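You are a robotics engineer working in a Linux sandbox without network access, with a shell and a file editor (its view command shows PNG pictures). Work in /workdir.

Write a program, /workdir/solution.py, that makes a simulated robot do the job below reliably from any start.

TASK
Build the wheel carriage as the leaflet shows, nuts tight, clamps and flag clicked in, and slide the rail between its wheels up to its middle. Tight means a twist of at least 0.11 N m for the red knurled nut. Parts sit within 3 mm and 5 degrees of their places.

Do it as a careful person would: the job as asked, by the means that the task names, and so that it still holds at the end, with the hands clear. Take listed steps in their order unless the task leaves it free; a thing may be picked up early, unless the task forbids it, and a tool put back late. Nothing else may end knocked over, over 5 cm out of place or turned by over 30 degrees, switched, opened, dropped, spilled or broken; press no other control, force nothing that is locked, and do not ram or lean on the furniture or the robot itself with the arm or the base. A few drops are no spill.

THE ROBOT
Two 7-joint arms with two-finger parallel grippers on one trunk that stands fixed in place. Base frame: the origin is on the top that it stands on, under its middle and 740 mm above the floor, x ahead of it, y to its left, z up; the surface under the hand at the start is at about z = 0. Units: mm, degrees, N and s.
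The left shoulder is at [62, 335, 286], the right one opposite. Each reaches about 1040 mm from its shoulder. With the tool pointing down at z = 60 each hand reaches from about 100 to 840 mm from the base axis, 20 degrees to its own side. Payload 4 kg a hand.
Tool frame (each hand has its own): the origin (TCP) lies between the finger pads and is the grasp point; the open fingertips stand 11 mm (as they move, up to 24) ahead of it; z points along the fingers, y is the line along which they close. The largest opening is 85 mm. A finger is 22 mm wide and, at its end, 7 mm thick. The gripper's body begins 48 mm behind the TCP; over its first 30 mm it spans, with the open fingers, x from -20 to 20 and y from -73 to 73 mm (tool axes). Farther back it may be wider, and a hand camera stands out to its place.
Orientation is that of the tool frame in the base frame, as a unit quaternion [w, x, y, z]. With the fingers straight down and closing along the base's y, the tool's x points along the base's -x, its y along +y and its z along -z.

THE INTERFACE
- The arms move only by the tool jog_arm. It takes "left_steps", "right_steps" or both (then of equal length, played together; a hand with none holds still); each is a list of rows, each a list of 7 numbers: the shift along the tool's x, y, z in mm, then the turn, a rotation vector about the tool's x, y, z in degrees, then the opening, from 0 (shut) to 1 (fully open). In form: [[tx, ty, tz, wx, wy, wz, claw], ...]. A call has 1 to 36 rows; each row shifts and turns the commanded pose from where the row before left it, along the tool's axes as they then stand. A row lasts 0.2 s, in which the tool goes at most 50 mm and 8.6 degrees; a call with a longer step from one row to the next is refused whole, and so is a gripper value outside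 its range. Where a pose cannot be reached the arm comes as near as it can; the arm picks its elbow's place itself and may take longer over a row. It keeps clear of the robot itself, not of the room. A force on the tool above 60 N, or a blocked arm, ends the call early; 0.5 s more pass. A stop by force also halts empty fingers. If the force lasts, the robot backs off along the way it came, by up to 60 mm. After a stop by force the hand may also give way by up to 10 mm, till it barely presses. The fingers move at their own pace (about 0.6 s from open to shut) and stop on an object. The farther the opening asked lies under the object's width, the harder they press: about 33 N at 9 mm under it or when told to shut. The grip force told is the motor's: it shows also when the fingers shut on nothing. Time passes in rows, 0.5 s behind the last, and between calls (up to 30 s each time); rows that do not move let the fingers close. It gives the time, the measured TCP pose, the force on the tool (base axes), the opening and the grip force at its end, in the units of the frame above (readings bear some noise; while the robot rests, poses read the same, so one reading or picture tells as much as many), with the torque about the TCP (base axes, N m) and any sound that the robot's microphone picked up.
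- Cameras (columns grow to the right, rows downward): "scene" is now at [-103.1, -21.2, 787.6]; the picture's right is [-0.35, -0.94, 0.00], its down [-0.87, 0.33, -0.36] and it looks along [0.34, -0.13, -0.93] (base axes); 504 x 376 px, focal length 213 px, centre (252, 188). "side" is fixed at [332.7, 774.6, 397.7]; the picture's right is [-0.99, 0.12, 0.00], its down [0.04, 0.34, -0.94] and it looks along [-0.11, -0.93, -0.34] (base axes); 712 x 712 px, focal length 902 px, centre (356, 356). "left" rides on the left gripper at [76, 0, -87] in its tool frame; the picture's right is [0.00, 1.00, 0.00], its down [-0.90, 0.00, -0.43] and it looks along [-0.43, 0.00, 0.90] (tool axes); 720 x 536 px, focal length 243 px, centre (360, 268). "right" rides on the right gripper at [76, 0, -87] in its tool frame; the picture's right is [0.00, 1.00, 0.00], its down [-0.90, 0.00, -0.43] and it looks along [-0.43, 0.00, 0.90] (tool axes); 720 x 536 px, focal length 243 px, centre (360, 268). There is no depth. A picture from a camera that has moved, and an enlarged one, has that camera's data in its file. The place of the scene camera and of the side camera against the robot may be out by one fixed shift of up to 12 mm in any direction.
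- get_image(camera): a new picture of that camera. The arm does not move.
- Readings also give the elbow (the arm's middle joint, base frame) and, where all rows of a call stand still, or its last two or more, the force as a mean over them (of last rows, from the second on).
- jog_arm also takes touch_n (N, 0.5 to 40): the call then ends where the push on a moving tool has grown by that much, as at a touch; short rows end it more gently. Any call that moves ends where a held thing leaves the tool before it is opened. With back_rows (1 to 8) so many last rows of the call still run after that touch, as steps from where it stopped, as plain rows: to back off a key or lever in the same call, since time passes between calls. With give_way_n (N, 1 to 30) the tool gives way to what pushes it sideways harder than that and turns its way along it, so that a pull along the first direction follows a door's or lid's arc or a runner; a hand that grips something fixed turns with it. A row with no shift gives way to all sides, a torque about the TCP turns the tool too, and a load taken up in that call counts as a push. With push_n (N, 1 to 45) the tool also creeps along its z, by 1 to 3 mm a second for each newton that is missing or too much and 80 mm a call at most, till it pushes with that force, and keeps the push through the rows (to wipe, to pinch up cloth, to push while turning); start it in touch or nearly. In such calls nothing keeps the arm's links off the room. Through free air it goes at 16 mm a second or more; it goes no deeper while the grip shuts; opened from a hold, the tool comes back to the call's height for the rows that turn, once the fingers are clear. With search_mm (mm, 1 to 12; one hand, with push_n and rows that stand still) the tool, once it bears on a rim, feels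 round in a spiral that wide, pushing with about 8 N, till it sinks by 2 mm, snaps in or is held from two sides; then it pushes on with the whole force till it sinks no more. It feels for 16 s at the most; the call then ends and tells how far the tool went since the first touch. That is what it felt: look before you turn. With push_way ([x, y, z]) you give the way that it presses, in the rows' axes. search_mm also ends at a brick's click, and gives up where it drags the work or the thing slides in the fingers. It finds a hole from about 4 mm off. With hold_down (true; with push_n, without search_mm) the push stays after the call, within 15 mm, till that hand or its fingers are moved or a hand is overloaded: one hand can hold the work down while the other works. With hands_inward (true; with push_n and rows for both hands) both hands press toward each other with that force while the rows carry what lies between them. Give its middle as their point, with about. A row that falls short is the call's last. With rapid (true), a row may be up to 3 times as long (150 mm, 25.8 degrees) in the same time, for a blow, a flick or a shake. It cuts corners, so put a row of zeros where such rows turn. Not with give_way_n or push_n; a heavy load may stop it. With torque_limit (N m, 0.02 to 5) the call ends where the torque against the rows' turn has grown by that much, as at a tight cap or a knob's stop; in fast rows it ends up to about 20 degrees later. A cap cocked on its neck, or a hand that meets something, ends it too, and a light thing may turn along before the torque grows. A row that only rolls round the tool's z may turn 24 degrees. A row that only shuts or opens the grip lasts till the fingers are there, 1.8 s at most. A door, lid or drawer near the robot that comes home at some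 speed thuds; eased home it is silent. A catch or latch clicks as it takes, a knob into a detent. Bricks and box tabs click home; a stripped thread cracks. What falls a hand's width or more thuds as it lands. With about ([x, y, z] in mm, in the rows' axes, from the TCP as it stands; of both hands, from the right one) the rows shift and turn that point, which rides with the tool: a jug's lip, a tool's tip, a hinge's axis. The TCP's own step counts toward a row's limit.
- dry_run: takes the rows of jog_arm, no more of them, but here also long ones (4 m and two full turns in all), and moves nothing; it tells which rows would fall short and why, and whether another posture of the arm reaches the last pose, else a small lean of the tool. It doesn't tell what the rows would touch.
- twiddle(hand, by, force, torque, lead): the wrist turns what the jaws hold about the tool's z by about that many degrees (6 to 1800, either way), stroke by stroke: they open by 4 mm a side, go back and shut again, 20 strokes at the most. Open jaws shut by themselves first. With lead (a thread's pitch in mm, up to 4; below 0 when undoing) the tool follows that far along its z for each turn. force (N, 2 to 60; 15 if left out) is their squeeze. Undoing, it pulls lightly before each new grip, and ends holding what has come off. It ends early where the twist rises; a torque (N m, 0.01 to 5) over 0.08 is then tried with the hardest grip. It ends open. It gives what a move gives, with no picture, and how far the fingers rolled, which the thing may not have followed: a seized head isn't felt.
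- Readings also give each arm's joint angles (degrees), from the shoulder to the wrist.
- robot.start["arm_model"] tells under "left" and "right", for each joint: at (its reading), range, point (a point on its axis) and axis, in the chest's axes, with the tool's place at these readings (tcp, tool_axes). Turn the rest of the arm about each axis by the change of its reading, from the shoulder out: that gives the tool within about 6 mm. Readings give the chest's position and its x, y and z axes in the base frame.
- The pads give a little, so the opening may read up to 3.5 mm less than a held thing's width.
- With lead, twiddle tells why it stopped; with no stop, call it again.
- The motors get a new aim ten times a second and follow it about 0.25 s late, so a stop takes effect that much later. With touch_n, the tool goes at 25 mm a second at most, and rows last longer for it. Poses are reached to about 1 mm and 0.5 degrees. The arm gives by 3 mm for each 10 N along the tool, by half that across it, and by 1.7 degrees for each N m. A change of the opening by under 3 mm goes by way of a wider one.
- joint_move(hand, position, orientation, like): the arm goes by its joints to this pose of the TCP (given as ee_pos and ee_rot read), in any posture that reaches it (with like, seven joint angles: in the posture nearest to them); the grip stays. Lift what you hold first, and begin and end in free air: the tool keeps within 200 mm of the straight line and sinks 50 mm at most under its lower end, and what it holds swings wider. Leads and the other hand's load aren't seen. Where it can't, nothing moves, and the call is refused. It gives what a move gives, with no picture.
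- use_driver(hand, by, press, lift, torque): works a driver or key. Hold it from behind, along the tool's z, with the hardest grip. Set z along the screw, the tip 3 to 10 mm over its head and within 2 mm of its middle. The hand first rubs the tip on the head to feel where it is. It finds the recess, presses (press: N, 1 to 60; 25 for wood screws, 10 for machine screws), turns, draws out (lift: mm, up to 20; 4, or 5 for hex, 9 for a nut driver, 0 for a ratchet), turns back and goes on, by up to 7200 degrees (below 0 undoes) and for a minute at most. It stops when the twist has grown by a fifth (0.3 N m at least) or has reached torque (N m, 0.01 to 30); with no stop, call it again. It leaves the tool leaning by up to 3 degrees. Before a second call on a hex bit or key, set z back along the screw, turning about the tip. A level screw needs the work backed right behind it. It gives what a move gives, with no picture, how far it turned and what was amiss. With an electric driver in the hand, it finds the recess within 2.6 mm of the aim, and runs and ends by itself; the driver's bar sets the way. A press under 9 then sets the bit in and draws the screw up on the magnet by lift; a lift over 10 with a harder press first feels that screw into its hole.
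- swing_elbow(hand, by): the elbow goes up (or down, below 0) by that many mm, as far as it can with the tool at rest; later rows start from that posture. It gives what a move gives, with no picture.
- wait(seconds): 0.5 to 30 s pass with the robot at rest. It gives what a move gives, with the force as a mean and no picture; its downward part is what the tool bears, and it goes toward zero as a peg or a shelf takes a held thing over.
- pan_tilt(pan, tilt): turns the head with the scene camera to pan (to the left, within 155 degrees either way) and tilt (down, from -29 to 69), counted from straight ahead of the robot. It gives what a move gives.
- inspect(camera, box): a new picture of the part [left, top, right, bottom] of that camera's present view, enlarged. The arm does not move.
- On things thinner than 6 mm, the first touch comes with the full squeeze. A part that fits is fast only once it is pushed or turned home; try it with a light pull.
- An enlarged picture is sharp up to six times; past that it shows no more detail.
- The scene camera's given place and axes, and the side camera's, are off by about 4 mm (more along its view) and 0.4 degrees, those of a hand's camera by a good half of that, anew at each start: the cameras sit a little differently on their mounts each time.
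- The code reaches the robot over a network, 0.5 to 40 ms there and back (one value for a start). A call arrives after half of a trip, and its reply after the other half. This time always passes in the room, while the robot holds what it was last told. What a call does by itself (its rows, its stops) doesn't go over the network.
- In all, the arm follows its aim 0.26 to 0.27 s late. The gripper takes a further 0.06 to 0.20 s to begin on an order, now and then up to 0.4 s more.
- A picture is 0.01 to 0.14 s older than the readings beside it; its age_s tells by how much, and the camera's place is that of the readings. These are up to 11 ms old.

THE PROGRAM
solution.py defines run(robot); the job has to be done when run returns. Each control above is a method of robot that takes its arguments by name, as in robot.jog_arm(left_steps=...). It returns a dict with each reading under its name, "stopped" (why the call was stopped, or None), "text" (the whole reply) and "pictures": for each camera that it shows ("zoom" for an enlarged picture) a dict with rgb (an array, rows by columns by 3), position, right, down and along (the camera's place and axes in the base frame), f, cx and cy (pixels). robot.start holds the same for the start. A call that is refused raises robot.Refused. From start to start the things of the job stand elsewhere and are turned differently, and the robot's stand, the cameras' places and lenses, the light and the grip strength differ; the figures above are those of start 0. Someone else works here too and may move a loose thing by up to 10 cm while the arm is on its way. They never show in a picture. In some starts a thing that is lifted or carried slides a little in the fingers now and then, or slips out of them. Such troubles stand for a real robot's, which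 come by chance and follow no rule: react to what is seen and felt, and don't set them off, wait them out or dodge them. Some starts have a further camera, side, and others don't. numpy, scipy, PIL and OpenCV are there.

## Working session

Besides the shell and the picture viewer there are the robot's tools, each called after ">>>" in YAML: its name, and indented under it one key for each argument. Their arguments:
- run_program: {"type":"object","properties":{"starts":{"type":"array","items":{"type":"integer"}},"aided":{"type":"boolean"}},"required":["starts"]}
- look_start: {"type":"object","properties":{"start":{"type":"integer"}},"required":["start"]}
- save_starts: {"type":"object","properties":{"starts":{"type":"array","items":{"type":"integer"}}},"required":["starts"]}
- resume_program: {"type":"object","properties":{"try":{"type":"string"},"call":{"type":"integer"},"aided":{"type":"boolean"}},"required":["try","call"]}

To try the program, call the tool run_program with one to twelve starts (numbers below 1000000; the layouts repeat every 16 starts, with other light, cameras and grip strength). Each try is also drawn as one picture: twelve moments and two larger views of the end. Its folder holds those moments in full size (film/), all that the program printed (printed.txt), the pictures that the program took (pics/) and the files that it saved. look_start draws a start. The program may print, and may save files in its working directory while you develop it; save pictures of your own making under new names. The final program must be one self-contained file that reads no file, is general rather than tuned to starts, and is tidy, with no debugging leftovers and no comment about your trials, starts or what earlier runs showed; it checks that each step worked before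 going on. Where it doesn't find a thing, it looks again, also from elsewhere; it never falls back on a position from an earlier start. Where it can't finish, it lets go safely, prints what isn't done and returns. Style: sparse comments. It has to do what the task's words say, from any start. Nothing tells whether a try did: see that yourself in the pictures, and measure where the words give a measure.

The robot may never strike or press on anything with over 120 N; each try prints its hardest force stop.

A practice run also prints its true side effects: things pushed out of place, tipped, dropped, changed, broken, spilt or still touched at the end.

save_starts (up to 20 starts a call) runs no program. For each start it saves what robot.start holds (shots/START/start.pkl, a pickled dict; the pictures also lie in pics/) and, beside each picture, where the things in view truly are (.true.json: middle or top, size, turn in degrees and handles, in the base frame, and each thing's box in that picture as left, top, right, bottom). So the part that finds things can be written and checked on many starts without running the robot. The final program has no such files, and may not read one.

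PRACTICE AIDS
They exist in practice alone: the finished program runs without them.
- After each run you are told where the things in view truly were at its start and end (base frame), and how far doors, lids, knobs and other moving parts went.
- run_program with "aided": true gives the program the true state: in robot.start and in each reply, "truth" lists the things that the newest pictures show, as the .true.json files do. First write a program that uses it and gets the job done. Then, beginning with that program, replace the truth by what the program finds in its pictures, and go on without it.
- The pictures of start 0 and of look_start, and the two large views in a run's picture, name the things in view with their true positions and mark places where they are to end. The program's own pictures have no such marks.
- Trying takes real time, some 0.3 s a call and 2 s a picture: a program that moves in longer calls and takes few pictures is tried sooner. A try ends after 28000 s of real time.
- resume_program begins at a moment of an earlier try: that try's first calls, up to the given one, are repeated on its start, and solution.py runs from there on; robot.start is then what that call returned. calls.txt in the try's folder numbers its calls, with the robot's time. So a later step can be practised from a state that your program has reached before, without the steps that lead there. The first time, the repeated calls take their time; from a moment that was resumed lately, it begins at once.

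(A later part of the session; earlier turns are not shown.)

```bash
cd /workdir && ls && ls dev && wc -l dev/p*.py && cat mk.sh
```

```text
dev
dev_bak_0430
log.txt
mk.sh
mont.py
pics
runs
shots
solution.py
start0
v
armz.py
base0.py
dbg.py
drop.py
ed.py
fake.py
fit0.py
h.py
log.py
m1.py
m2.py
mkres.py
once.py
only_rings.py
p1_core.py
p2_arm.py
p3_room.py
p4_things.py
p5_cell.py
p6_handling.py
p7_build.py
resume.py
st.py
t9.py
t_c.py
t_cal.py
t_cal2.py
t_er.py
t_er2.py
t_f.py
t_g.py
t_ik.py
t_j.py
t_l2.py
t_loc.py
t_m.py
t_n.py
t_on.py
t_open.py
t_plan.py
t_rail.py
t_rival.py
t_scan.py
t_scene.py
t_see.py
t_spot.py
t_v.py
t_zoom.py
tools.py
trace.py
x0.py
x1.py
x2.py
x3.py
x4.py
x5.py
x6.py
x7.py
x8.py
x9.py
  336 dev/p1_core.py
  241 dev/p2_arm.py
   93 dev/p3_room.py
  244 dev/p4_things.py
  246 dev/p5_cell.py
  368 dev/p6_handling.py
  371 dev/p7_build.py
 1899 total
#!/bin/bash
cd /workdir; cat dev/p[0-9]_*.py "$@" > solution.py; python3 -c "import ast;ast.parse(open('solution.py').read())"
```

```bash
cd /workdir && cat dev/p6*
```

```text
# ---------------------------------------------------------------- finding and holding parts

PAD = 11.0
MOST_LEAN = 60.0
Place = collections.namedtuple("Place", "paths solids floor")
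Place.__doc__ = """Where a part is to go: its poses on each way there, what stands near, and the lowest level for the fingertips."""


class Slipped(Trouble):
    """The part has left the fingers."""


def pads_on_face(grip, angle, floors):
    """Lays the pads on a part's faces, turned by an angle about the closing line, with their tips above the floors.

    A floor is the row (normal, -level) in the part's frame. Gives the tool's pose in that frame and a price.
    """
    T = downward([0, 0, 0], grip.direction, angle)
    x, y, z = T[:3, :3].T
    middle = grip.along * heading(grip.direction) + (grip.low + grip.high) / 2 * UP
    face = np.array([a * grip.length * heading(grip.direction) + b * (grip.high - grip.low) * UP
                     for a, b in itertools.product(np.linspace(-0.5, 0.5, 9), repeat=2)])
    aside = np.arange(-9, 9.1)
    depth = np.full(len(aside), (face @ z).max() + 2)
    for *normal, offset in floors:
        height = (middle + aside[:, None] * x) @ normal + offset - PAD * abs(x @ normal) - (grip.width / 2 + 8) * abs(y @ normal)
        depth = np.minimum(depth, height / -(z @ normal))
    covered = (ramp(PAD - abs(face @ x - aside[:, None]), 0, 2) * ramp(depth[:, None] - face @ z, 0, 2)).mean(1)
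    k = np.argmax(covered - 0.02 * abs(aside))
    tips = middle + aside[k] * x + depth[k] * z
    return at(T, tips - tip_length(grip.width) * z), grip.price + 2 * (1 - covered[k]) + 40 * max(0.3 - covered[k], 0)


def floor_in(pose, height):
    """A level of the room in a part's frame."""
    return pose[2] - [0, 0, 0, height]


class Handler(Cell):
    """Finds loose parts, picks them up and puts them down."""

    def __init__(self, robot):
        super().__init__(robot)
        self.tray, self.bad_grasps = None, []
        self.span = self.grasped = self.source = self.lost = None

    def floors(self, kind, point, slack=8.0):
        """The levels on which a part within slack of a point may rest."""
        if self.at_jig(point, 10):
            C = self.arm.carriage
            solids = [Solid(self.jig, 124, 100, 5.2), Solid(C, 80, 58, 16), *(thing.solid for thing in self.mounted()),
                      *(post(C @ shift(*b), 0, BOLT_TIP) for b in BOLTS if kind in (PLATE, NUT))]
            tops = [(round(solid.corners[:, 2].max()), solid.gap(np.r_[point[:2], solid.corners[:, 2].mean()], 99)) for solid in solids]
            least = max((top for top, gap in tops if gap < 3 - slack and top < BOLT_TIP), default=0)
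            return sorted({top for top, gap in [*tops, (0, 0)] if gap < slack + 25 * kind.large and top >= least})
        if kind is PLATE:
            return [15, 0]
        if self.tray is None:
            return [5.5, 0] if kind in (CLAMP, FLAG) else [0]
        return [5.5] if self.tray.gap(np.r_[point[:2], 2]) < 0 else [0]

    def look_for(self, kind, point, span):
        """A picture round a point. Near the jig, what could be taken for a part of this kind is painted out."""
        view, C = self.arm.look(point, span), self.arm.carriage
        layers = [(body, thing.kind is PLATE and kind.grey) for thing in self.mounted() for body in thing.bodies
                  if kind.grey or thing.kind.cue == kind.cue]
        if kind.grey:
            layers = [(moved(self.jig, block(123.4, 99.3, 0, 5.2, 4)), True), *((moved(self.jig, body), False) for body in JIG_SCREWS),
                      (moved(C, block(90, 68, 5, 16)), True), (moved(C, oblong(78, 56, 16)), True),
                      *layers, *((moved(C, body), False) for body in bolt_shapes(self.tops))]
        if layers and self.at_jig(point, 30):
            view.erase(layers, kind is WHEEL)
        return view

    def add(self, found):
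        for thing in found:
            rivals = [other for other in self.things if other.kind is thing.kind and thing.meets(other)]
            if norm((thing.middle - self.jig[:3, 3])[:2]) < 600 and all(thing.score > other.score for other in rivals):
                self.things = [other for other in self.things if other not in rivals] + [thing]

    def scan(self, point, yaw=None):
        """Notes the parts that lie on the bench round a point."""
        if self.view_from(point, 230, yaw):
            covers = [solid.corners for solid in (*self.trunk, *self.furniture[:1], Solid(self.jig, 84, 62, 64))]
            self.add(spot(self.arm.look(point, 340), [kind for kind in KINDS if self.wanted[kind]], covers, self.floors))
            if self.wanted[RAIL] and not self.known(RAIL):
                self.add(spot(self.arm.picture(), [RAIL], covers, self.floors))

    def scan_jig(self, kind, yaw):
        """Notes the parts of a kind that lie on the jig or right beside it."""
        point = self.jig[:3, 3] + 20 * UP
        self.arm.opening = FULL_OPENING
        if self.view_from(point, 150 + 60 * kind.large, yaw, 60):
            found = spot(self.look_for(kind, point, 200 + 2 * kind.size[0]), [kind], [], self.floors, 0.4)
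            self.add(thing for thing in found if self.at_jig(thing.middle, 15 + kind.radius))

    def lookouts(self, wider=False):
        """Points round the jig from above which the bench is seen."""
        cells = [(-230, -110), (-230, 110), (0, 110), (230, 110), (230, -110), (0, -110)]
        if wider:
            cells = [(-115, 0), (115, 0), (350, 0), (350, -220), (115, -220), (-115, -220), (-350, -220), (-350, 0), (-300, 200), (300, 200)]
        points = [moved(self.jig, [u, v, 0]) for u, v in cells]
        return [p for p in points if not wider or p[0] > 50 and min(solid.gap(p) for solid in self.trunk) > 50]

    def survey(self):
        for point in self.lookouts():
            self.scan(point)
        plate = self.find(PLATE)
        if plate.pose[2, 3] > 10:
            frame = level(*plate.pose[:2, 3], 0, bearing(plate.pose[:2, 0]))
            self.tray = Solid(frame @ shift(36), 160, 70, 5.5)
            self.fixtures = [self.tray, Solid(frame, 60, 40, 15),
                             *(Solid(frame @ shift(u, v), 10, 12, 12) for u, v in ((65, -16), (100, -16), (82, 20)))]

    def examine(self, thing):
        """Looks at a part from close by, and from a second side unless it plainly lies flat. It may turn out to be another."""
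        kind, near, views, seen = thing.kind, thing.middle, [], None
        self.arm.opening, cramped = max(self.arm.opening, 36), self.at_jig(near, 10)
        distance = max(130 if kind.large else 90, (self.carriage_height + 50 - near[2]) * cramped)
        for _ in range(2):
            yaw = bearing(self.arm.aim[:2, 0]) + 90 * np.sign(-self.arm.sign * self.arm.joints[6] or 1) if views else None
            if not self.view_from(near, distance, yaw, 20 * cramped, [self.arm] if views else None):
                break
            views.append(self.look_for(kind, near, max(3 * kind.radius, 80)))
            seen = locate(views, kind, near, self.floors)
            if not cramped:
                if seen is None or (kind.large or kind.ring and seen.tilt < 1) and seen.score > SURE:
                    break
                near = seen.middle
        if seen is None:
            return False
        if kind.grey and seen.score < SURE and not cramped:
            rivals = [locate(views, other, near, self.floors) for other in KINDS if other.grey and other is not kind and self.wanted[other]]
            seen = max(filter(None, [seen, *rivals]), key=lambda one: one.score)
        thing.kind, thing.pose, thing.score, thing.examined = seen.kind, seen.pose, 1 + seen.score, True
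        return seen.kind is kind

    def searches(self, kind):
        """Looks round, a picture at a time: first where the last part fell, then on the jig and ever farther off."""
        yaw, fell = bearing(self.arm.aim[:2, 0]), [self.lost.middle * [1, 1, 0]] if self.lost and self.lost.kind is kind else []
        yield from (self.scan(point) for point in fell if not self.at_jig(point, 20))
        yield self.scan_jig(kind, None)
        points = self.lookouts()
        while points:
            yield self.scan(points.pop(np.argmin([norm(point - self.arm.aim[:3, 3]) for point in points])))
        yield self.scan_jig(kind, yaw + 90)
        yield from (self.scan(point) for point in self.lookouts(wider=True))
        yield self.scan_jig(kind, yaw - 90)
        yield from (self.scan(point, bearing(point) + 90) for point in self.lookouts())

    def find(self, kind):
        """A loose part of a kind, seen from close by. Where parts are missing, they are searched for."""
        failures = []
        for searched, _ in enumerate(itertools.chain([None], self.searches(kind))):
            while len(known := self.known(kind)) == self.wanted[kind] or known and searched >= 9:
                thing = min(known, key=lambda thing: norm(thing.middle - self.jig[:3, 3]))
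                near = thing.middle
                repeated = sum(norm((near - other)[:2]) < 12 for other in failures)
                if repeated < 2 + searched // 10 and self.examine(thing):
                    self.lost = None
                    return thing
                if thing.kind is kind:
                    self.things.remove(thing)
                    failures.append(near)
                    if not repeated and len(failures) < 4 and not self.at_jig(near, 10):
                        self.scan(near * [1, 1, 0])
        raise Trouble(f"no {kind.name} is to be found")

    def holds(self, thing, place):
        """The ways to hold a part where it lies and at a place, as (price, poses that it may count as, hold, grip)."""
        kind, goal, found = thing.kind, place.paths[0][-1], []
        copies = kind.copies(thing.pose)
        grips = kind.grips + [grip._replace(price=grip.price + 3, along=grip.along + aside)
                              for grip in kind.grips for aside in (-6, 6) if self.at_jig(thing.middle, 10)]
        for poses, grip in itertools.product([copies] if thing.tilt < 0.1 else [[T] for T in copies], grips):
            pose, own = poses[0], np.array([0, 0, 1, -grip.lowest])
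            if abs(pose[2, :3] @ heading(grip.direction + 90)) > 0.3:
                continue
            floors = [floor_in(pose, 1.2), own if thing.tilt < 20 else floor_in(pose, kind.bottom(pose) + 1.2),
                      own if place.floor is None else floor_in(goal, place.floor)]
            for angle in np.arange(-180, 180, 11.25):
                way = downward([0, 0, 0], grip.direction, angle)[:3, 2]
                leans = np.array([angle_between(T[:3, :3] @ way, -UP) for T in (pose, goal)])
                if leans.max() < MOST_LEAN:
                    hold, price = pads_on_face(grip, angle, floors)
                    found.append((price + leans.mean() / 9 + leans[1] / 20 * (place.floor is None), poses, hold, grip))
        return sorted(found, key=lambda one: one[0])

    def ways(self, paths, hold, opening, solids, change, slack=0.0):
        """The options of taking a hand along one of a part's paths."""
        options, shape = [], hand_shape(round(opening))
        for path in paths:
            poses = [T @ hold for T in path]
            efforts = [(arm, effort) for arm in self.usable() if (effort := self.effort(arm, poses, change)) is not None]
            if efforts and (gap := gaps(solids, [raised(T, slack) for T in poses], shape, 5).min()) > -slack / 2:
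                options += [Option(effort + 3 * shortage(gap, 5), arm, poses, part=path[-1]) for arm, effort in efforts]
        return options

    def grasps(self, thing, place):
        """The options of picking a part up so that the same hand can bring it to a place."""
        options, cramped = [], self.at_jig(thing.middle, 25)
        solids = self.carriage_solids(thing) if cramped else self.solids(but=thing)
        body = np.c_[thing.kind.skin, np.zeros(len(thing.kind.skin))]
        for price, poses, hold, grip in self.holds(thing, place):
            if price > min((option.price + 1.5 for option in options), default=22):
                break
            picks, backs = [], (90, 60, 40, 20, 0) if cramped else (35, 0)
            paths = [[shift(*-back * (T @ hold)[:3, 2]) @ raised(T, 12) for back in backs] + [T] for T in poses]
            paths = [path for path in paths if not cramped or gaps(solids, path[:-1], body).min() > -1.5]
            for room, extra in ((14, 0), (8, 1)):
                picks += [way._replace(price=way.price + extra, opening=grip.width + room)
                          for way in self.ways(paths, hold, grip.width + room, solids, 2.5)]
                if min((way.price for way in picks), default=9) < 1:
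                    break
            puts = self.ways(place.paths, hold, grip.width + 8, place.solids, 0.2) if picks else []
            for pick in picks:
                if onward := [put.price for put in puts if put.arm is pick.arm]:
                    again = sum(3 * np.exp(-norm(rotvec(inv(T) @ pick.poses[-1])) / 30)
                                for T in self.bad_grasps if norm(T[:3, 3] - pick.poses[-1][:3, 3]) < 20)
                    options.append(pick._replace(price=price + pick.price + min(onward) + again, hold=hold, grip=grip))
        return options

    def bench_place(self, thing, rest, drop=0.0):
        """Free spots on the bench, within easy reach, where a part can be put down."""
        spots = [self.jig @ shift(u, v) for u in range(-280, 281, 35) for v in range(-175, 176, 35)]
        room = gaps(self.solids(but=thing), spots, np.c_[disc(thing.kind.radius + 8, 3, 16), np.zeros(16)], 20)
        prices = [4 * shortage(gap, FAR) + norm(T[:3, 3] - thing.middle) / 200 + norm(T[:3, 3] - self.jig[:3, 3]) / 200
                  + 8 * shortage(min(norm((T[:3, 3] - arm.shoulder)[:2]) for arm in self.arms), 300) + 50 * (gap < 10)
                  for T, gap in zip(spots, room)]
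        chosen = []
        for k in np.argsort(prices):
            if len(chosen) < 3 and all(norm(spots[k][:3, 3] - T[:3, 3]) > 100 for T in chosen):
                chosen.append(spots[k])
        ends = [raised(T, drop) @ turn(z=yaw) @ rest for T in chosen for yaw in range(0, 360, 30)]
        return Place([[raised(T, 25), T] for T in ends], self.solids(but=thing), 1.2)

    def pick(self, thing, options):
        """Closes the fingers on a part and lifts it."""
        kind, best = thing.kind, self.take_best(options)
        if best is None:
            raise Trouble(f"the {kind.name} cannot be reached")
        arm, (above, *_, near, grasp), grip = best.arm, best.poses, best.grip
        touched = arm.follow(arm.steps(above, near, 5) + arm.steps(near, grasp, 3), 2, touch_n=5)
        if touched and arm.pose[2, 3] > grasp[2, 3] + 2:
            self.bad_grasps += [grasp, grasp @ turn(z=180)]
            raise Trouble(f"the fingers met something above the {kind.name}")
        view = self.look_for(kind, thing.middle, max(2.4 * kind.radius, 45))
        share, pose = refit(view, kind, best.part, [np.zeros(3), *disc(2, 0, 4)], [1.5, 1.5, 0, 0, 0, 3 * bool(kind.period)], shift())
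        if share + presence(view, kind, pose) / 2 < 0.55 or norm(pose[:3, 3] - best.part[:3, 3]) > 4.5:
            raise Trouble(f"the {kind.name} is not between the fingers")
        part = inv(view.tool) @ pose
        middle, closing = moved(part, kind.middle), part[:3, :3] @ heading(grip.direction + 90)
        square = swing_to(closing, [0, np.sign(closing[1]), 0])
        self.grasped = arm.grip(0)
        if not grip.width - 4 < self.grasped < grip.width + 1.5:
            arm.grip(best.opening)
            raise Trouble(f"the fingers did not close on the {kind.name} as they should")
        self.things = [other for other in self.things if not thing.meets(other)]
        thing.hold = inv(shift(middle[0], 0, middle[2]) @ square @ shift(*-middle) @ part)
        self.held, self.span, self.source = thing, grip.width, pose
        arm.follow(arm.steps(arm.aim, near, 4) + arm.steps(near, above, 18))
        self.still_held()

    def still_held(self):
        thing = self.held
        thing.pose = self.arm.pose @ inv(thing.hold)
        if self.arm.width < self.grasped - 4:
            self.held, self.lost = None, thing
            raise Slipped(f"the {thing.kind.name} slipped out of the fingers")

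    def regrip(self, pose):
        """Feels for the part that has just slipped at a pose below the hand, and holds it again if it is there."""
        arm, grasp = self.arm, pose @ self.lost.hold
        arm.grip(self.span + 10)
        arm.line(at(grasp, [*grasp[:2, 3], arm.aim[2, 3]]), 4, 1)
        if arm.line(grasp, 3, 1, touch_n=4) and arm.pose[2, 3] > grasp[2, 3] + 2:
            return False
        if abs(arm.grip(self.span - 5) - self.grasped) > 2:
            return False
        arm.grip(0)
        self.held, self.lost = self.lost, None
        self.still_held()
        return True

    def check_hold(self, view):
        """Measures how the part sits in the fingers now."""
        thing, kind = self.held, self.held.kind
        pose, axes = view.tool @ inv(thing.hold), turn(z=bearing(view.tool[:2, 1]))
        share, seen = refine([view], kind, pose, [0.3, 1, 0, 0, 0, 0], axes)
        if norm(seen[:3, 3] - pose[:3, 3]) > 1 or share < 0.4:
            fits = [refine([view], kind, raised(pose, -sunk), [0.3, 0.7, 4, 4, 0, 0], axes) for sunk in (0, 3, 6)]
            slid = max(fits, key=lambda fit: fit[0] + presence(view, kind, fit[1]))
            share, seen = slid if slid[0] > max(share + 0.15, 0.55) else (share, seen)
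        if share > 0.25:
            thing.hold = inv(seen) @ view.tool

    def carry(self, place):
        """Takes the held part to the start of one of a place's paths. Gives its pose at the end."""
        self.still_held()
        try:
            best = self.take_best(self.ways(place.paths, self.held.hold, self.span + 8, place.solids, 0, 3))
        finally:
            self.still_held()
        if best is None:
            raise Trouble(f"the {self.held.kind.name} cannot be brought to its place")
        return best.part

    def lower(self, pose, pace, force):
        """Takes the held part towards a pose till it touches. Gives the height that it then has above the pose."""
        self.arm.line(pose @ self.held.hold, pace, 1, touch_n=force)
        self.still_held()
        return self.held.pose[2, 3] - pose[2, 3]

    def let_go(self, rise):
        self.arm.grip(self.span + 8)
        self.held = None
        self.arm.line(raised(self.arm.aim, rise), 15)

    def put_down(self, place):
        thing, pose = self.held, self.carry(place)
        self.check_hold(self.arm.look(thing.middle, max(2.4 * thing.kind.radius, 45)))
        self.lower(raised(pose, -3 * (thing.kind.bottom(pose) < 1)), 2, 3)
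        self.let_go(45)
        thing.pose = raised(thing.pose, -thing.kind.bottom(thing.pose))
        self.things.append(thing)

    def relay(self, thing):
        """Grasps and a place on the bench that set a part upright, or else lay it where that can be done."""
        kind = thing.kind
        rest = kind.rests[int(thing.tilt > 135 and not kind.large)][0]
        places = [self.bench_place(thing, rest, drop) for drop in (0, 7)[:1 + kind.ring]]
        options, place = min(((self.grasps(thing, place), place) for place in places),
                             key=lambda one: min((option.price for option in one[0]), default=np.inf))
        if not options and (holds := self.holds(thing, places[-1])):
            _, (pose, *_), hold, grip = holds[0]
            place = self.bench_place(thing, kind.resting(at(pose, [0, 0, 0])))
            if paths := [path for path in place.paths
                         if any(way.price < 1 for way in self.ways([path], hold, grip.width + 14, place.solids, 0, 1))]:
                place = place._replace(paths=paths)
                options = self.grasps(thing, place)
        return options, place

    def fetch(self, kind, place_for):
        """Picks up a part for a place. One that lies wrongly or out of the way is first put down elsewhere."""
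        for _ in range(6):
            thing = self.find(kind)
            if kind.ring and kind is not NUT and thing.tilt > 150:
                thing.pose = thing.pose @ shift(*kind.middle) @ HEAD @ shift(*-kind.middle)
            if thing.tilt < 30 and (options := self.grasps(thing, place_for(thing))):
                return self.pick(thing, options)
            options, place = self.relay(thing)
            self.pick(thing, options)
            self.put_down(place)
        raise Trouble(f"the {kind.name} cannot be taken the right way up")

    def back_off(self):
        """Draws the hand clear and puts down what it holds."""
        arm = self.arm
        if self.held is None:
            arm.grip(min(max(arm.opening, arm.width + 6), FULL_OPENING))
        arm.line(arm.within_reach(raised(arm.aim, max(125 - arm.aim[2, 3], 0))), 5, 1, touch_n=15)
        if self.held is not None:
            with contextlib.suppress(Trouble):
                self.put_down(self.bench_place(self.held, self.held.kind.rests[0][0]))
        if self.held is not None:
            self.put_down(Place([[raised(self.source, 25), self.source]], [], None))
```

```bash
cd /workdir && cat dev/p7*
```

```text
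# ---------------------------------------------------------------- the job

DECK, RAIL_LEVEL, NUT_LEVEL = 46.0, 21.0, 52.0
OVERHEAD = 88.0
RAIL_RUN = 152.0
POKES = [np.zeros(3)] * 2 + [radius * heading(a) for radius, first in ((1.2, 0), (2.3, 30)) for a in np.array([0, 180, 60, 240, 120, 300]) + first]


class Builder(Handler):
    """The leaflet's steps."""

    def prepare(self):
        self.find_workplace()
        for arm in self.arms:
            self.unfold(arm)
            self.park(arm)
        for arm in sorted(self.arms, key=lambda arm: -norm(arm.shoulder - self.jig[:3, 3])):
            if arm.carriage is None:
                self.calibrate(arm)
        if not self.usable():
            raise Trouble("the jig cannot be measured")
        self.use(self.arm if self.arm.carriage is not None else self.usable()[0])
        self.survey()

    def covers(self):
        """The bodies that hide the top plate's edges or blend with them."""
        things = [thing for thing in self.mounted() if thing.kind in (NUT, CLAMP, FLAG, RAIL)]
        return [body for thing in things + [self.held] * bool(self.held) for body in thing.bodies]

    def measure_carriage(self, views, by_plate):
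        """The carriage only rests in the jig and shifts a little, so it is measured before each part."""
        old = self.arm.carriage
        if by_plate:
            share, deck = refine(views, PLATE, raised(old, DECK), [1, 1, 0, 0, 0, 1.5], covers=self.covers())
            new = raised(deck, -DECK)
        else:
            x, share = fit_edges(views, [(bolt_shapes(self.tops), "light")], lambda x: old @ level(*x[:2], 0, x[2]),
                                 np.zeros(3), (1.5, 0.8, 0.5), lambda x: 0.4 * x / [1, 1, 1.5], self.held.bodies)
            new = old @ level(*x[:2], 0, x[2])
        if share < 0.15:
            raise Trouble("the carriage is not in its place in the jig")
        if share > 0.35:
            for arm in self.arms:
                if arm.carriage is not None:
                    arm.carriage = arm.carriage @ inv(old) @ new

    def bring(self, kind, seat, bolt=None):
        """Fetches a part and holds it above the carriage. Gives the one of its like seats that suits the hand."""
        def place_for(thing):
            seats = kind.copies(self.arm.carriage @ seat)
            return Place([[raised(T, OVERHEAD - seat[2, 3]), T] for T in seats], self.carriage_solids(thing, bolt), None)

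        self.fetch(kind, place_for)
        return inv(self.arm.carriage) @ self.carry(place_for(self.held))

    def take_aim(self, seat):
        """From above and a little behind the seat, measures the carriage and how the part is held."""
        arm, thing = self.arm, self.held
        above = raised(arm.carriage @ seat, OVERHEAD - seat[2, 3]) @ thing.hold
        back = unit(np.cross(above[:3, 1], UP)) * (50 if thing.kind.large else 0)
        arm.line(arm.within_reach(shift(*back) @ above), 12, 2)
        arm.settle()
        self.still_held()
        view = arm.look((thing.middle + moved(arm.carriage, [0, 0, 55])) / 2, 150 if thing.kind.large else 95)
        self.check_hold(view)
        thing.pose = view.tool @ inv(thing.hold)
        self.measure_carriage([view], thing.kind in (CLAMP, FLAG))

    def hover(self, pose):
        """Brings the held part exactly to a pose just below it. False if it touches something."""
        for _ in range(2):
            if self.lower(pose, 4, 6) > 1.5:
                return False
            if not self.arm.reply["stopped"]:
                self.arm.settle()
        self.arm.line(pose @ self.held.hold)
        return True

    def has_caught(self):
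        """Draws the held part up a little. If the carriage comes along, the part is fast in it and is lowered again."""
        arm, deck = self.arm, raised(self.arm.carriage, DECK)
        arm.line(raised(arm.aim, 6), 2, 2)
        self.still_held()
        if self.held.kind not in (NUT, CLAMP, FLAG):
            return False
        view = arm.look(deck[:3, 3], 110)
        _, seen = max((refine([view], PLATE, raised(deck, lift), [1, 1, 2, 2, 2, 1.5], covers=self.covers()) for lift in (0, 5)),
                      key=lambda fit: fit[0])
        caught = moved(inv(seen), self.held.middle)[2] < moved(inv(deck), self.held.middle)[2] - 2.2
        if caught:
            self.lower(raised(self.held.pose, -7), 1, 4)
        return caught

    def feel_in(self, seat):
        """Lowers the held part above its seat, and round it, till it slips over the bolt's tip. None if it catches there."""
        for k, aside in enumerate(POKES):
            if k < 2:
                self.take_aim(seat)
            mouth = shift(*aside) @ raised(self.arm.carriage @ seat, BOLT_TIP - seat[2, 3])
            if self.hover(raised(mouth, 3)) and self.lower(raised(mouth, -6), 1.5, 6) < 2.5:
                return shift(*aside) @ self.arm.carriage @ seat
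            if self.has_caught():
                return None
        raise Trouble(f"the {self.held.kind.name} does not go in")

    def push_home(self, pose, slack):
        """Lowers a part on its bolt till it rests no more than slack above a pose."""
        for aside in POKES[1:5]:
            if self.lower(shift(*aside * 0.6) @ raised(pose, -3), 2 if self.held.kind is NUT else 4, 7) < 3 + slack:
                return
            self.arm.line(raised(self.arm.aim, 2))
        if self.lower(pose, 2, 7) > 7 and not self.has_caught():
            raise Trouble(f"the {self.held.kind.name} sticks on its bolt")

    def fell_into(self, seat):
        """Whether the part that has just slipped has dropped into a seat. If so, it is held again."""
        last = self.lost.pose
        pose = min(self.lost.kind.copies(self.arm.carriage @ seat), key=lambda T: norm(rotvec(inv(T) @ last)))
        return norm((pose - last)[:2, 3]) < 8 and norm(rotvec(inv(pose) @ last)) < 10 and self.regrip(pose)

    def build_in(self, seat, rise):
        thing = self.held
        self.let_go(rise)
        self.wanted[thing.kind] -= 1
        self.built.append(Thing(thing.kind, seat))

    def thread(self, kind, bolt=None):
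        """Puts a ring on a bolt, or the plate on all three, and lowers it till it rests."""
        seat = shift(*(BOLTS[bolt] if bolt is not None else (0, 0)), self.tops[bolt or 0])
        try:
            seat = self.bring(kind, seat, bolt)
            if (pose := self.feel_in(seat)) is not None:
                self.push_home(pose, 7 if kind is NUT else 2)
        except Slipped:
            if not self.fell_into(raised(seat, 5 * (kind is NUT))):
                raise
        if kind is NUT:
            self.build_in(at(seat, [*seat[:2, 3], self.held.pose[2, 3]]), 0)
        else:
            self.build_in(seat, 80 - seat[2, 3])
        for k in range(3) if bolt is None else [bolt]:
            self.tops[k] += kind.size[2]

    def straddle(self, nut, bolt):
        """Brings upright, open fingers round a nut. The strokes need an arm that is not folded up tightly."""
        def cramp(arm):
            return 8 * shortage(norm(arm.reach(arm.carriage @ nut.pose @ grasp)) - 250, 90)

        arm, grasp = self.arm, downward([0, 0, 3.5 + tip_length(18)], 0)
        near = norm(arm.aim[:3, 3] - (arm.carriage @ nut.pose @ grasp)[:3, 3]) < 8
        if cramp(arm) or not near or angle_between(arm.aim[:3, 2], -UP) > 3:
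            self.back_off()
            paths = [[raised(T, 40), T] for T in NUT.copies(arm.carriage @ nut.pose)]
            ways = self.ways(paths, grasp, 27, self.carriage_solids(None, bolt), 2.5)
            if not self.take_best([way._replace(price=way.price + cramp(way.arm), opening=27) for way in ways]):
                raise Trouble("the nut cannot be reached from above")
            arm = self.arm
            arm.line(arm.aim, still=2)
            arm.settle()
            self.measure_carriage([arm.look(moved(arm.carriage, [0, 0, 55]), 95)], True)
        arm.line(downward((arm.carriage @ nut.pose @ grasp)[:3, 3], bearing(arm.aim[:2, 0])), 4, 1, touch_n=6)

    def screw_on(self, bolt):
        """Puts a nut on a bolt and turns it down to the plate."""
        if self.tops[bolt] < BOLT_TIP:
            self.thread(NUT, bolt)
        nut = self.built[-1]
        self.straddle(nut, bolt)
        arm, pose = self.arm, self.arm.carriage @ nut.pose
        if presence(arm.look(pose[:3, 3], 60), NUT, pose) < 0.2:
            self.built.pop()
            self.wanted[NUT] += 1
            self.tops[bolt] = NUT_LEVEL
            raise Trouble("the nut did not stay on its bolt")
        self.tighten(nut, bolt)

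    def tighten(self, nut, bolt):
        arm, tight = self.arm, False
        while not tight and arm.pose[2, 3] > NUT_LEVEL + 1.2 + tip_length(18):
            reply = arm.note(self.robot.twiddle(hand=arm.side, by=1800, lead=0.8, torque=0.17))
            tight = "torque asked for" in (reply["stopped"] or "")
            if reply["stopped"] and not tight:
                break
        arm.lose_aim()
        arm.opening = 28
        arm.line(raised(arm.aim, 40), 10)
        arm.unwind()
        view = arm.look(moved(arm.carriage, [*BOLTS[bolt], 58]), 70)
        _, seen = refine([view], NUT, arm.carriage @ at(nut.pose, [*BOLTS[bolt], NUT_LEVEL + 1]), [0.5, 0.5, 5, 0, 0, 0])
        nut.pose = at(nut.pose, [*BOLTS[bolt], max(seen[2, 3], NUT_LEVEL)])
        if not tight or seen[2, 3] > NUT_LEVEL + 2.5:
            raise Trouble("the nut is not tight on the plate")

    def press_in(self, seat):
        """Feels the held part's peg into a slot till it snaps."""
        arm = self.arm
        for force in (12, 18, 25):
            self.take_aim(seat)
            mouth = raised(arm.carriage @ seat, 6)
            if not self.hover(raised(mouth, 3)):
                break
            arm.snapped = False
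            self.lower(raised(mouth, -2), 1, 3)
            if not arm.snapped:
                arm.follow([arm.aim] * 3, push_n=force, search_mm=4, push_way=(-arm.aim[2, :3]).tolist())
                arm.note(self.robot.wait(seconds=1))
            if arm.snapped or self.has_caught():
                return
            arm.line(raised(arm.aim, 10), 5)
        raise Trouble(f"the {self.held.kind.name} does not click in")

    def click_in(self, kind, slot):
        seat = shift(*slot, DECK)
        for arm in self.arms:
            arm.snapped = False
        try:
            seat = self.bring(kind, seat)
            self.press_in(seat)
        except Slipped:
            self.arm.note(self.robot.wait(seconds=1))
            if not (self.arm.snapped and self.fell_into(seat)):
                raise
        self.carriage_height = 78
        self.build_in(seat, 45)

    def check_rail(self):
        """Measures how the rail sits in the fingers. Its pitch is less plain to see, so a slight one is ignored."""
        view, rail = self.arm.picture(), self.held
        pose = view.tool @ inv(rail.hold)
        flat, pitched = (refine([view], RAIL, pose, [0, 1, free, 0, free, 1], pose, (4, 2.5, 1.2, 0.5))[1] for free in (0, 8))
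        droop = moved(inv(pose) @ pitched, [100, 0, 0])[2]
        rail.hold = inv(pitched if abs(droop) > 3.5 else flat) @ view.tool

    def rail_place(self, rail):
        """The ways in from either side. They run along the jig, for the carriage lines up in its guides when it is pressed."""
        seats = RAIL.copies(at(self.jig, self.arm.carriage[:3, 3] + (RAIL_LEVEL - 0.4) * UP))
        paths = [[T @ shift(-RAIL_RUN, 0, 30), T @ shift(-RAIL_RUN), T] for T in seats]
        body = np.c_[RAIL.skin, np.zeros(len(RAIL.skin))]
        paths = [path for path in paths if gaps(self.surroundings(rail), path, body).min() > 2]
        if not paths:
            raise Trouble("there is no room for the rail")
        return Place(paths, self.carriage_solids(rail), None)

    def guide_rail(self, seat):
        """Takes the held rail along its line, by stages, to a seat. False if it meets something."""
        for along in (-105, -50, -4, 0):
            goal = seat @ shift(along)
            self.lower(goal, 3, 7)
            if norm(self.held.pose[:3, 3] - goal[:3, 3]) > 8:
                return False
            self.arm.settle()
        return True

    def push_rail(self, home):
        """Slides the held rail in. It is let go pressed towards the pair of wheels, lest it drop out of one of them."""
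        arm = self.arm
        for aside in ((0, 0), (0, 1.5), (0, -1.5), (1.2, 0), (-1.2, 0), (0, 3), (0, -3), (0, 4.5)):
            self.check_rail()
            seat = home @ shift(0, *aside)
            self.hover(seat @ shift(-RAIL_RUN))
            if self.guide_rail(seat):
                across = arm.carriage[:3, 1]
                arm.line(at(turn(z=0.6 * (home[:3, 1] @ across)) @ arm.aim, arm.aim[:3, 3]))
                arm.line(shift(*4 * across) @ arm.aim, 1, 1, touch_n=3)
                return self.build_in(inv(arm.carriage) @ home, 45)
            arm.line(seat @ shift(-RAIL_RUN) @ self.held.hold, 6)
        raise Trouble("the rail does not go in between the wheels")

    def clear_rail(self):
        """Takes a rail that has slipped on its way in by its sunken end and draws it clear of the carriage."""
        pose = at(self.lost.pose, [*self.lost.pose[:2, 3], 5])
        along, across, _ = (inv(pose) @ self.arm.carriage)[:3, 3]
        if abs(across) < 10 and -10 < along < RAIL_RUN - 8 and self.lost.pose[2, 3] < 30 and self.regrip(pose):
            self.arm.line(pose @ shift(along - RAIL_RUN - 10) @ self.held.hold, 6)

    def see_rail(self):
        """The rail's pose, from pictures taken on both its sides."""
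        arm, views = self.arm, []
        middle = moved(arm.carriage, [0, 0, 40])
        for side in (90, -90):
            if self.view_from(middle, 150, bearing(arm.carriage[:2, 0]) + side, 0, [arm]):
                views.append(arm.look(middle, 210))
        if len(views) < 2:
            raise Trouble("the rail cannot be looked at")
        self.measure_carriage(views, True)
        u = np.arange(-140, 140, 0.2)
        lines = moved(arm.carriage, [[[x, v, RAIL_LEVEL + 19] for x in u] for v in range(-8, 9, 2)])
        blue = np.sort(sample(views[-1].likeness(RAIL), views[-1].project(lines)), 0)[-3] > 0.5
        if not blue.any() or abs(np.ptp(u[blue]) - RAIL.size[0]) > 10:
            raise Trouble("the rail is not to be seen in the carriage")
        middle = arm.carriage @ shift(u[blue][[0, -1]].mean(), 0, RAIL_LEVEL + 9)
        fits = [refine(views, RAIL, middle @ turn(y=pitch) @ shift(*-RAIL.middle), [6, 2, 3, 0, 5, 3], middle, (6, 4, 2.5, 1.2, 0.5),
                       [moved(arm.carriage, block(82, 60, 16, 52))]) for pitch in (-4, 0, 4)]
        return max(fits, key=lambda fit: fit[0])[1]

    def draw_rail(self, seen):
        """Takes the rail by one end and draws it out of the carriage. Gives its seat."""
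        arm, hold = self.arm, downward([-64, 0, 2 + tip_length(20)], 0)
        place, paths = self.rail_place(None), []
        for _, out, home in place.paths:
            pose = min(RAIL.copies(seen), key=lambda T: norm(rotvec(inv(home) @ T)))
            paths.append([raised(pose, 45), pose, out, home])
        best = self.take_best([way._replace(opening=34) for way in self.ways(paths, hold, 34, place.solids[:-1], 0) if way.arm is arm])
        if best is None or arm.line(best.poses[1], 5, 2, touch_n=4):
            raise Trouble("the rail's end cannot be reached")
        arm.settle()
        arm.line(best.poses[1])
        self.held, self.span, self.grasped = self.built.pop(), 20, arm.grip(0)
        self.held.hold, self.wanted[RAIL] = hold, 1
        arm.follow(arm.steps(arm.aim, best.poses[3], 1, 0.7) + arm.steps(best.poses[3], best.poses[2], 8))
        return best.part

    def fit_rail(self):
        """Slides the rail in, anew if need be, till it lies level with its middle between the wheels."""
        try:
            if self.wanted[RAIL]:
                self.fetch(RAIL, self.rail_place)
                self.push_rail(self.carry(self.rail_place(self.held)))
            for _ in range(3):
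                seen = self.see_rail()
                off = inv(self.arm.carriage) @ seen
                along, _, height = moved(off, RAIL.middle) - RAIL.middle - RAIL_LEVEL * UP
                if abs(along) < 1.8 and -2.8 < height < 0.8 and norm(rotvec(off)) < 3:
                    return
                self.push_rail(self.draw_rail(seen))
        except Slipped:
            self.clear_rail()
            raise
        raise Trouble("the rail does not stay level at its middle")

    def steps(self):
        bolts = ["the lone bolt", "the first bolt of the pair", "the second bolt of the pair"]
        steps = [("find the jig and the parts", self.prepare)]
        for kinds in ([HEX, SPACER, SPACER], [WHEEL] * 3, [SPACER] * 3):
            steps += [(f"put a {kind.name} on {bolts[k]}", self.thread, kind, k) for k, kind in enumerate(kinds)]
        steps.append(("put the top plate on", self.thread, PLATE))
        steps += [(f"screw a nut tight on {bolts[k]}", self.screw_on, k) for k in range(3)]
        steps.append(("click the sensor flag in", self.click_in, FLAG, FLAG_SLOT))
        steps += [("click a belt clamp in", self.click_in, CLAMP, slot) for slot in CLAMP_SLOTS]
        return steps + [("slide the rail in up to its middle", self.fit_rail)]

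    def attempt(self, step, *arguments):
        """Tries a step till it has worked. Gives the last trouble if it does not."""
        last, patience = None, 18
        while patience > 0:
            try:
                if last and self.jig is not None:
                    self.back_off()
                step(*arguments)
                return None
            except (Trouble, self.robot.Refused) as trouble:
                last = trouble
                patience -= 1 if isinstance(trouble, Slipped) else 3
        return last

    def withdraw(self):
        if self.jig is not None:
            self.attempt(self.back_off)
            self.attempt(self.park, self.arm)


def run(robot):
    builder = Builder(robot)
    steps = builder.steps()
    for k, (_, step, *arguments) in enumerate(steps):
        if trouble := builder.attempt(step, *arguments):
            print(f"Stopped: {trouble}. Not done:", "; ".join(name for name, *_ in steps[k:]) + ".")
            break
    builder.withdraw()
```

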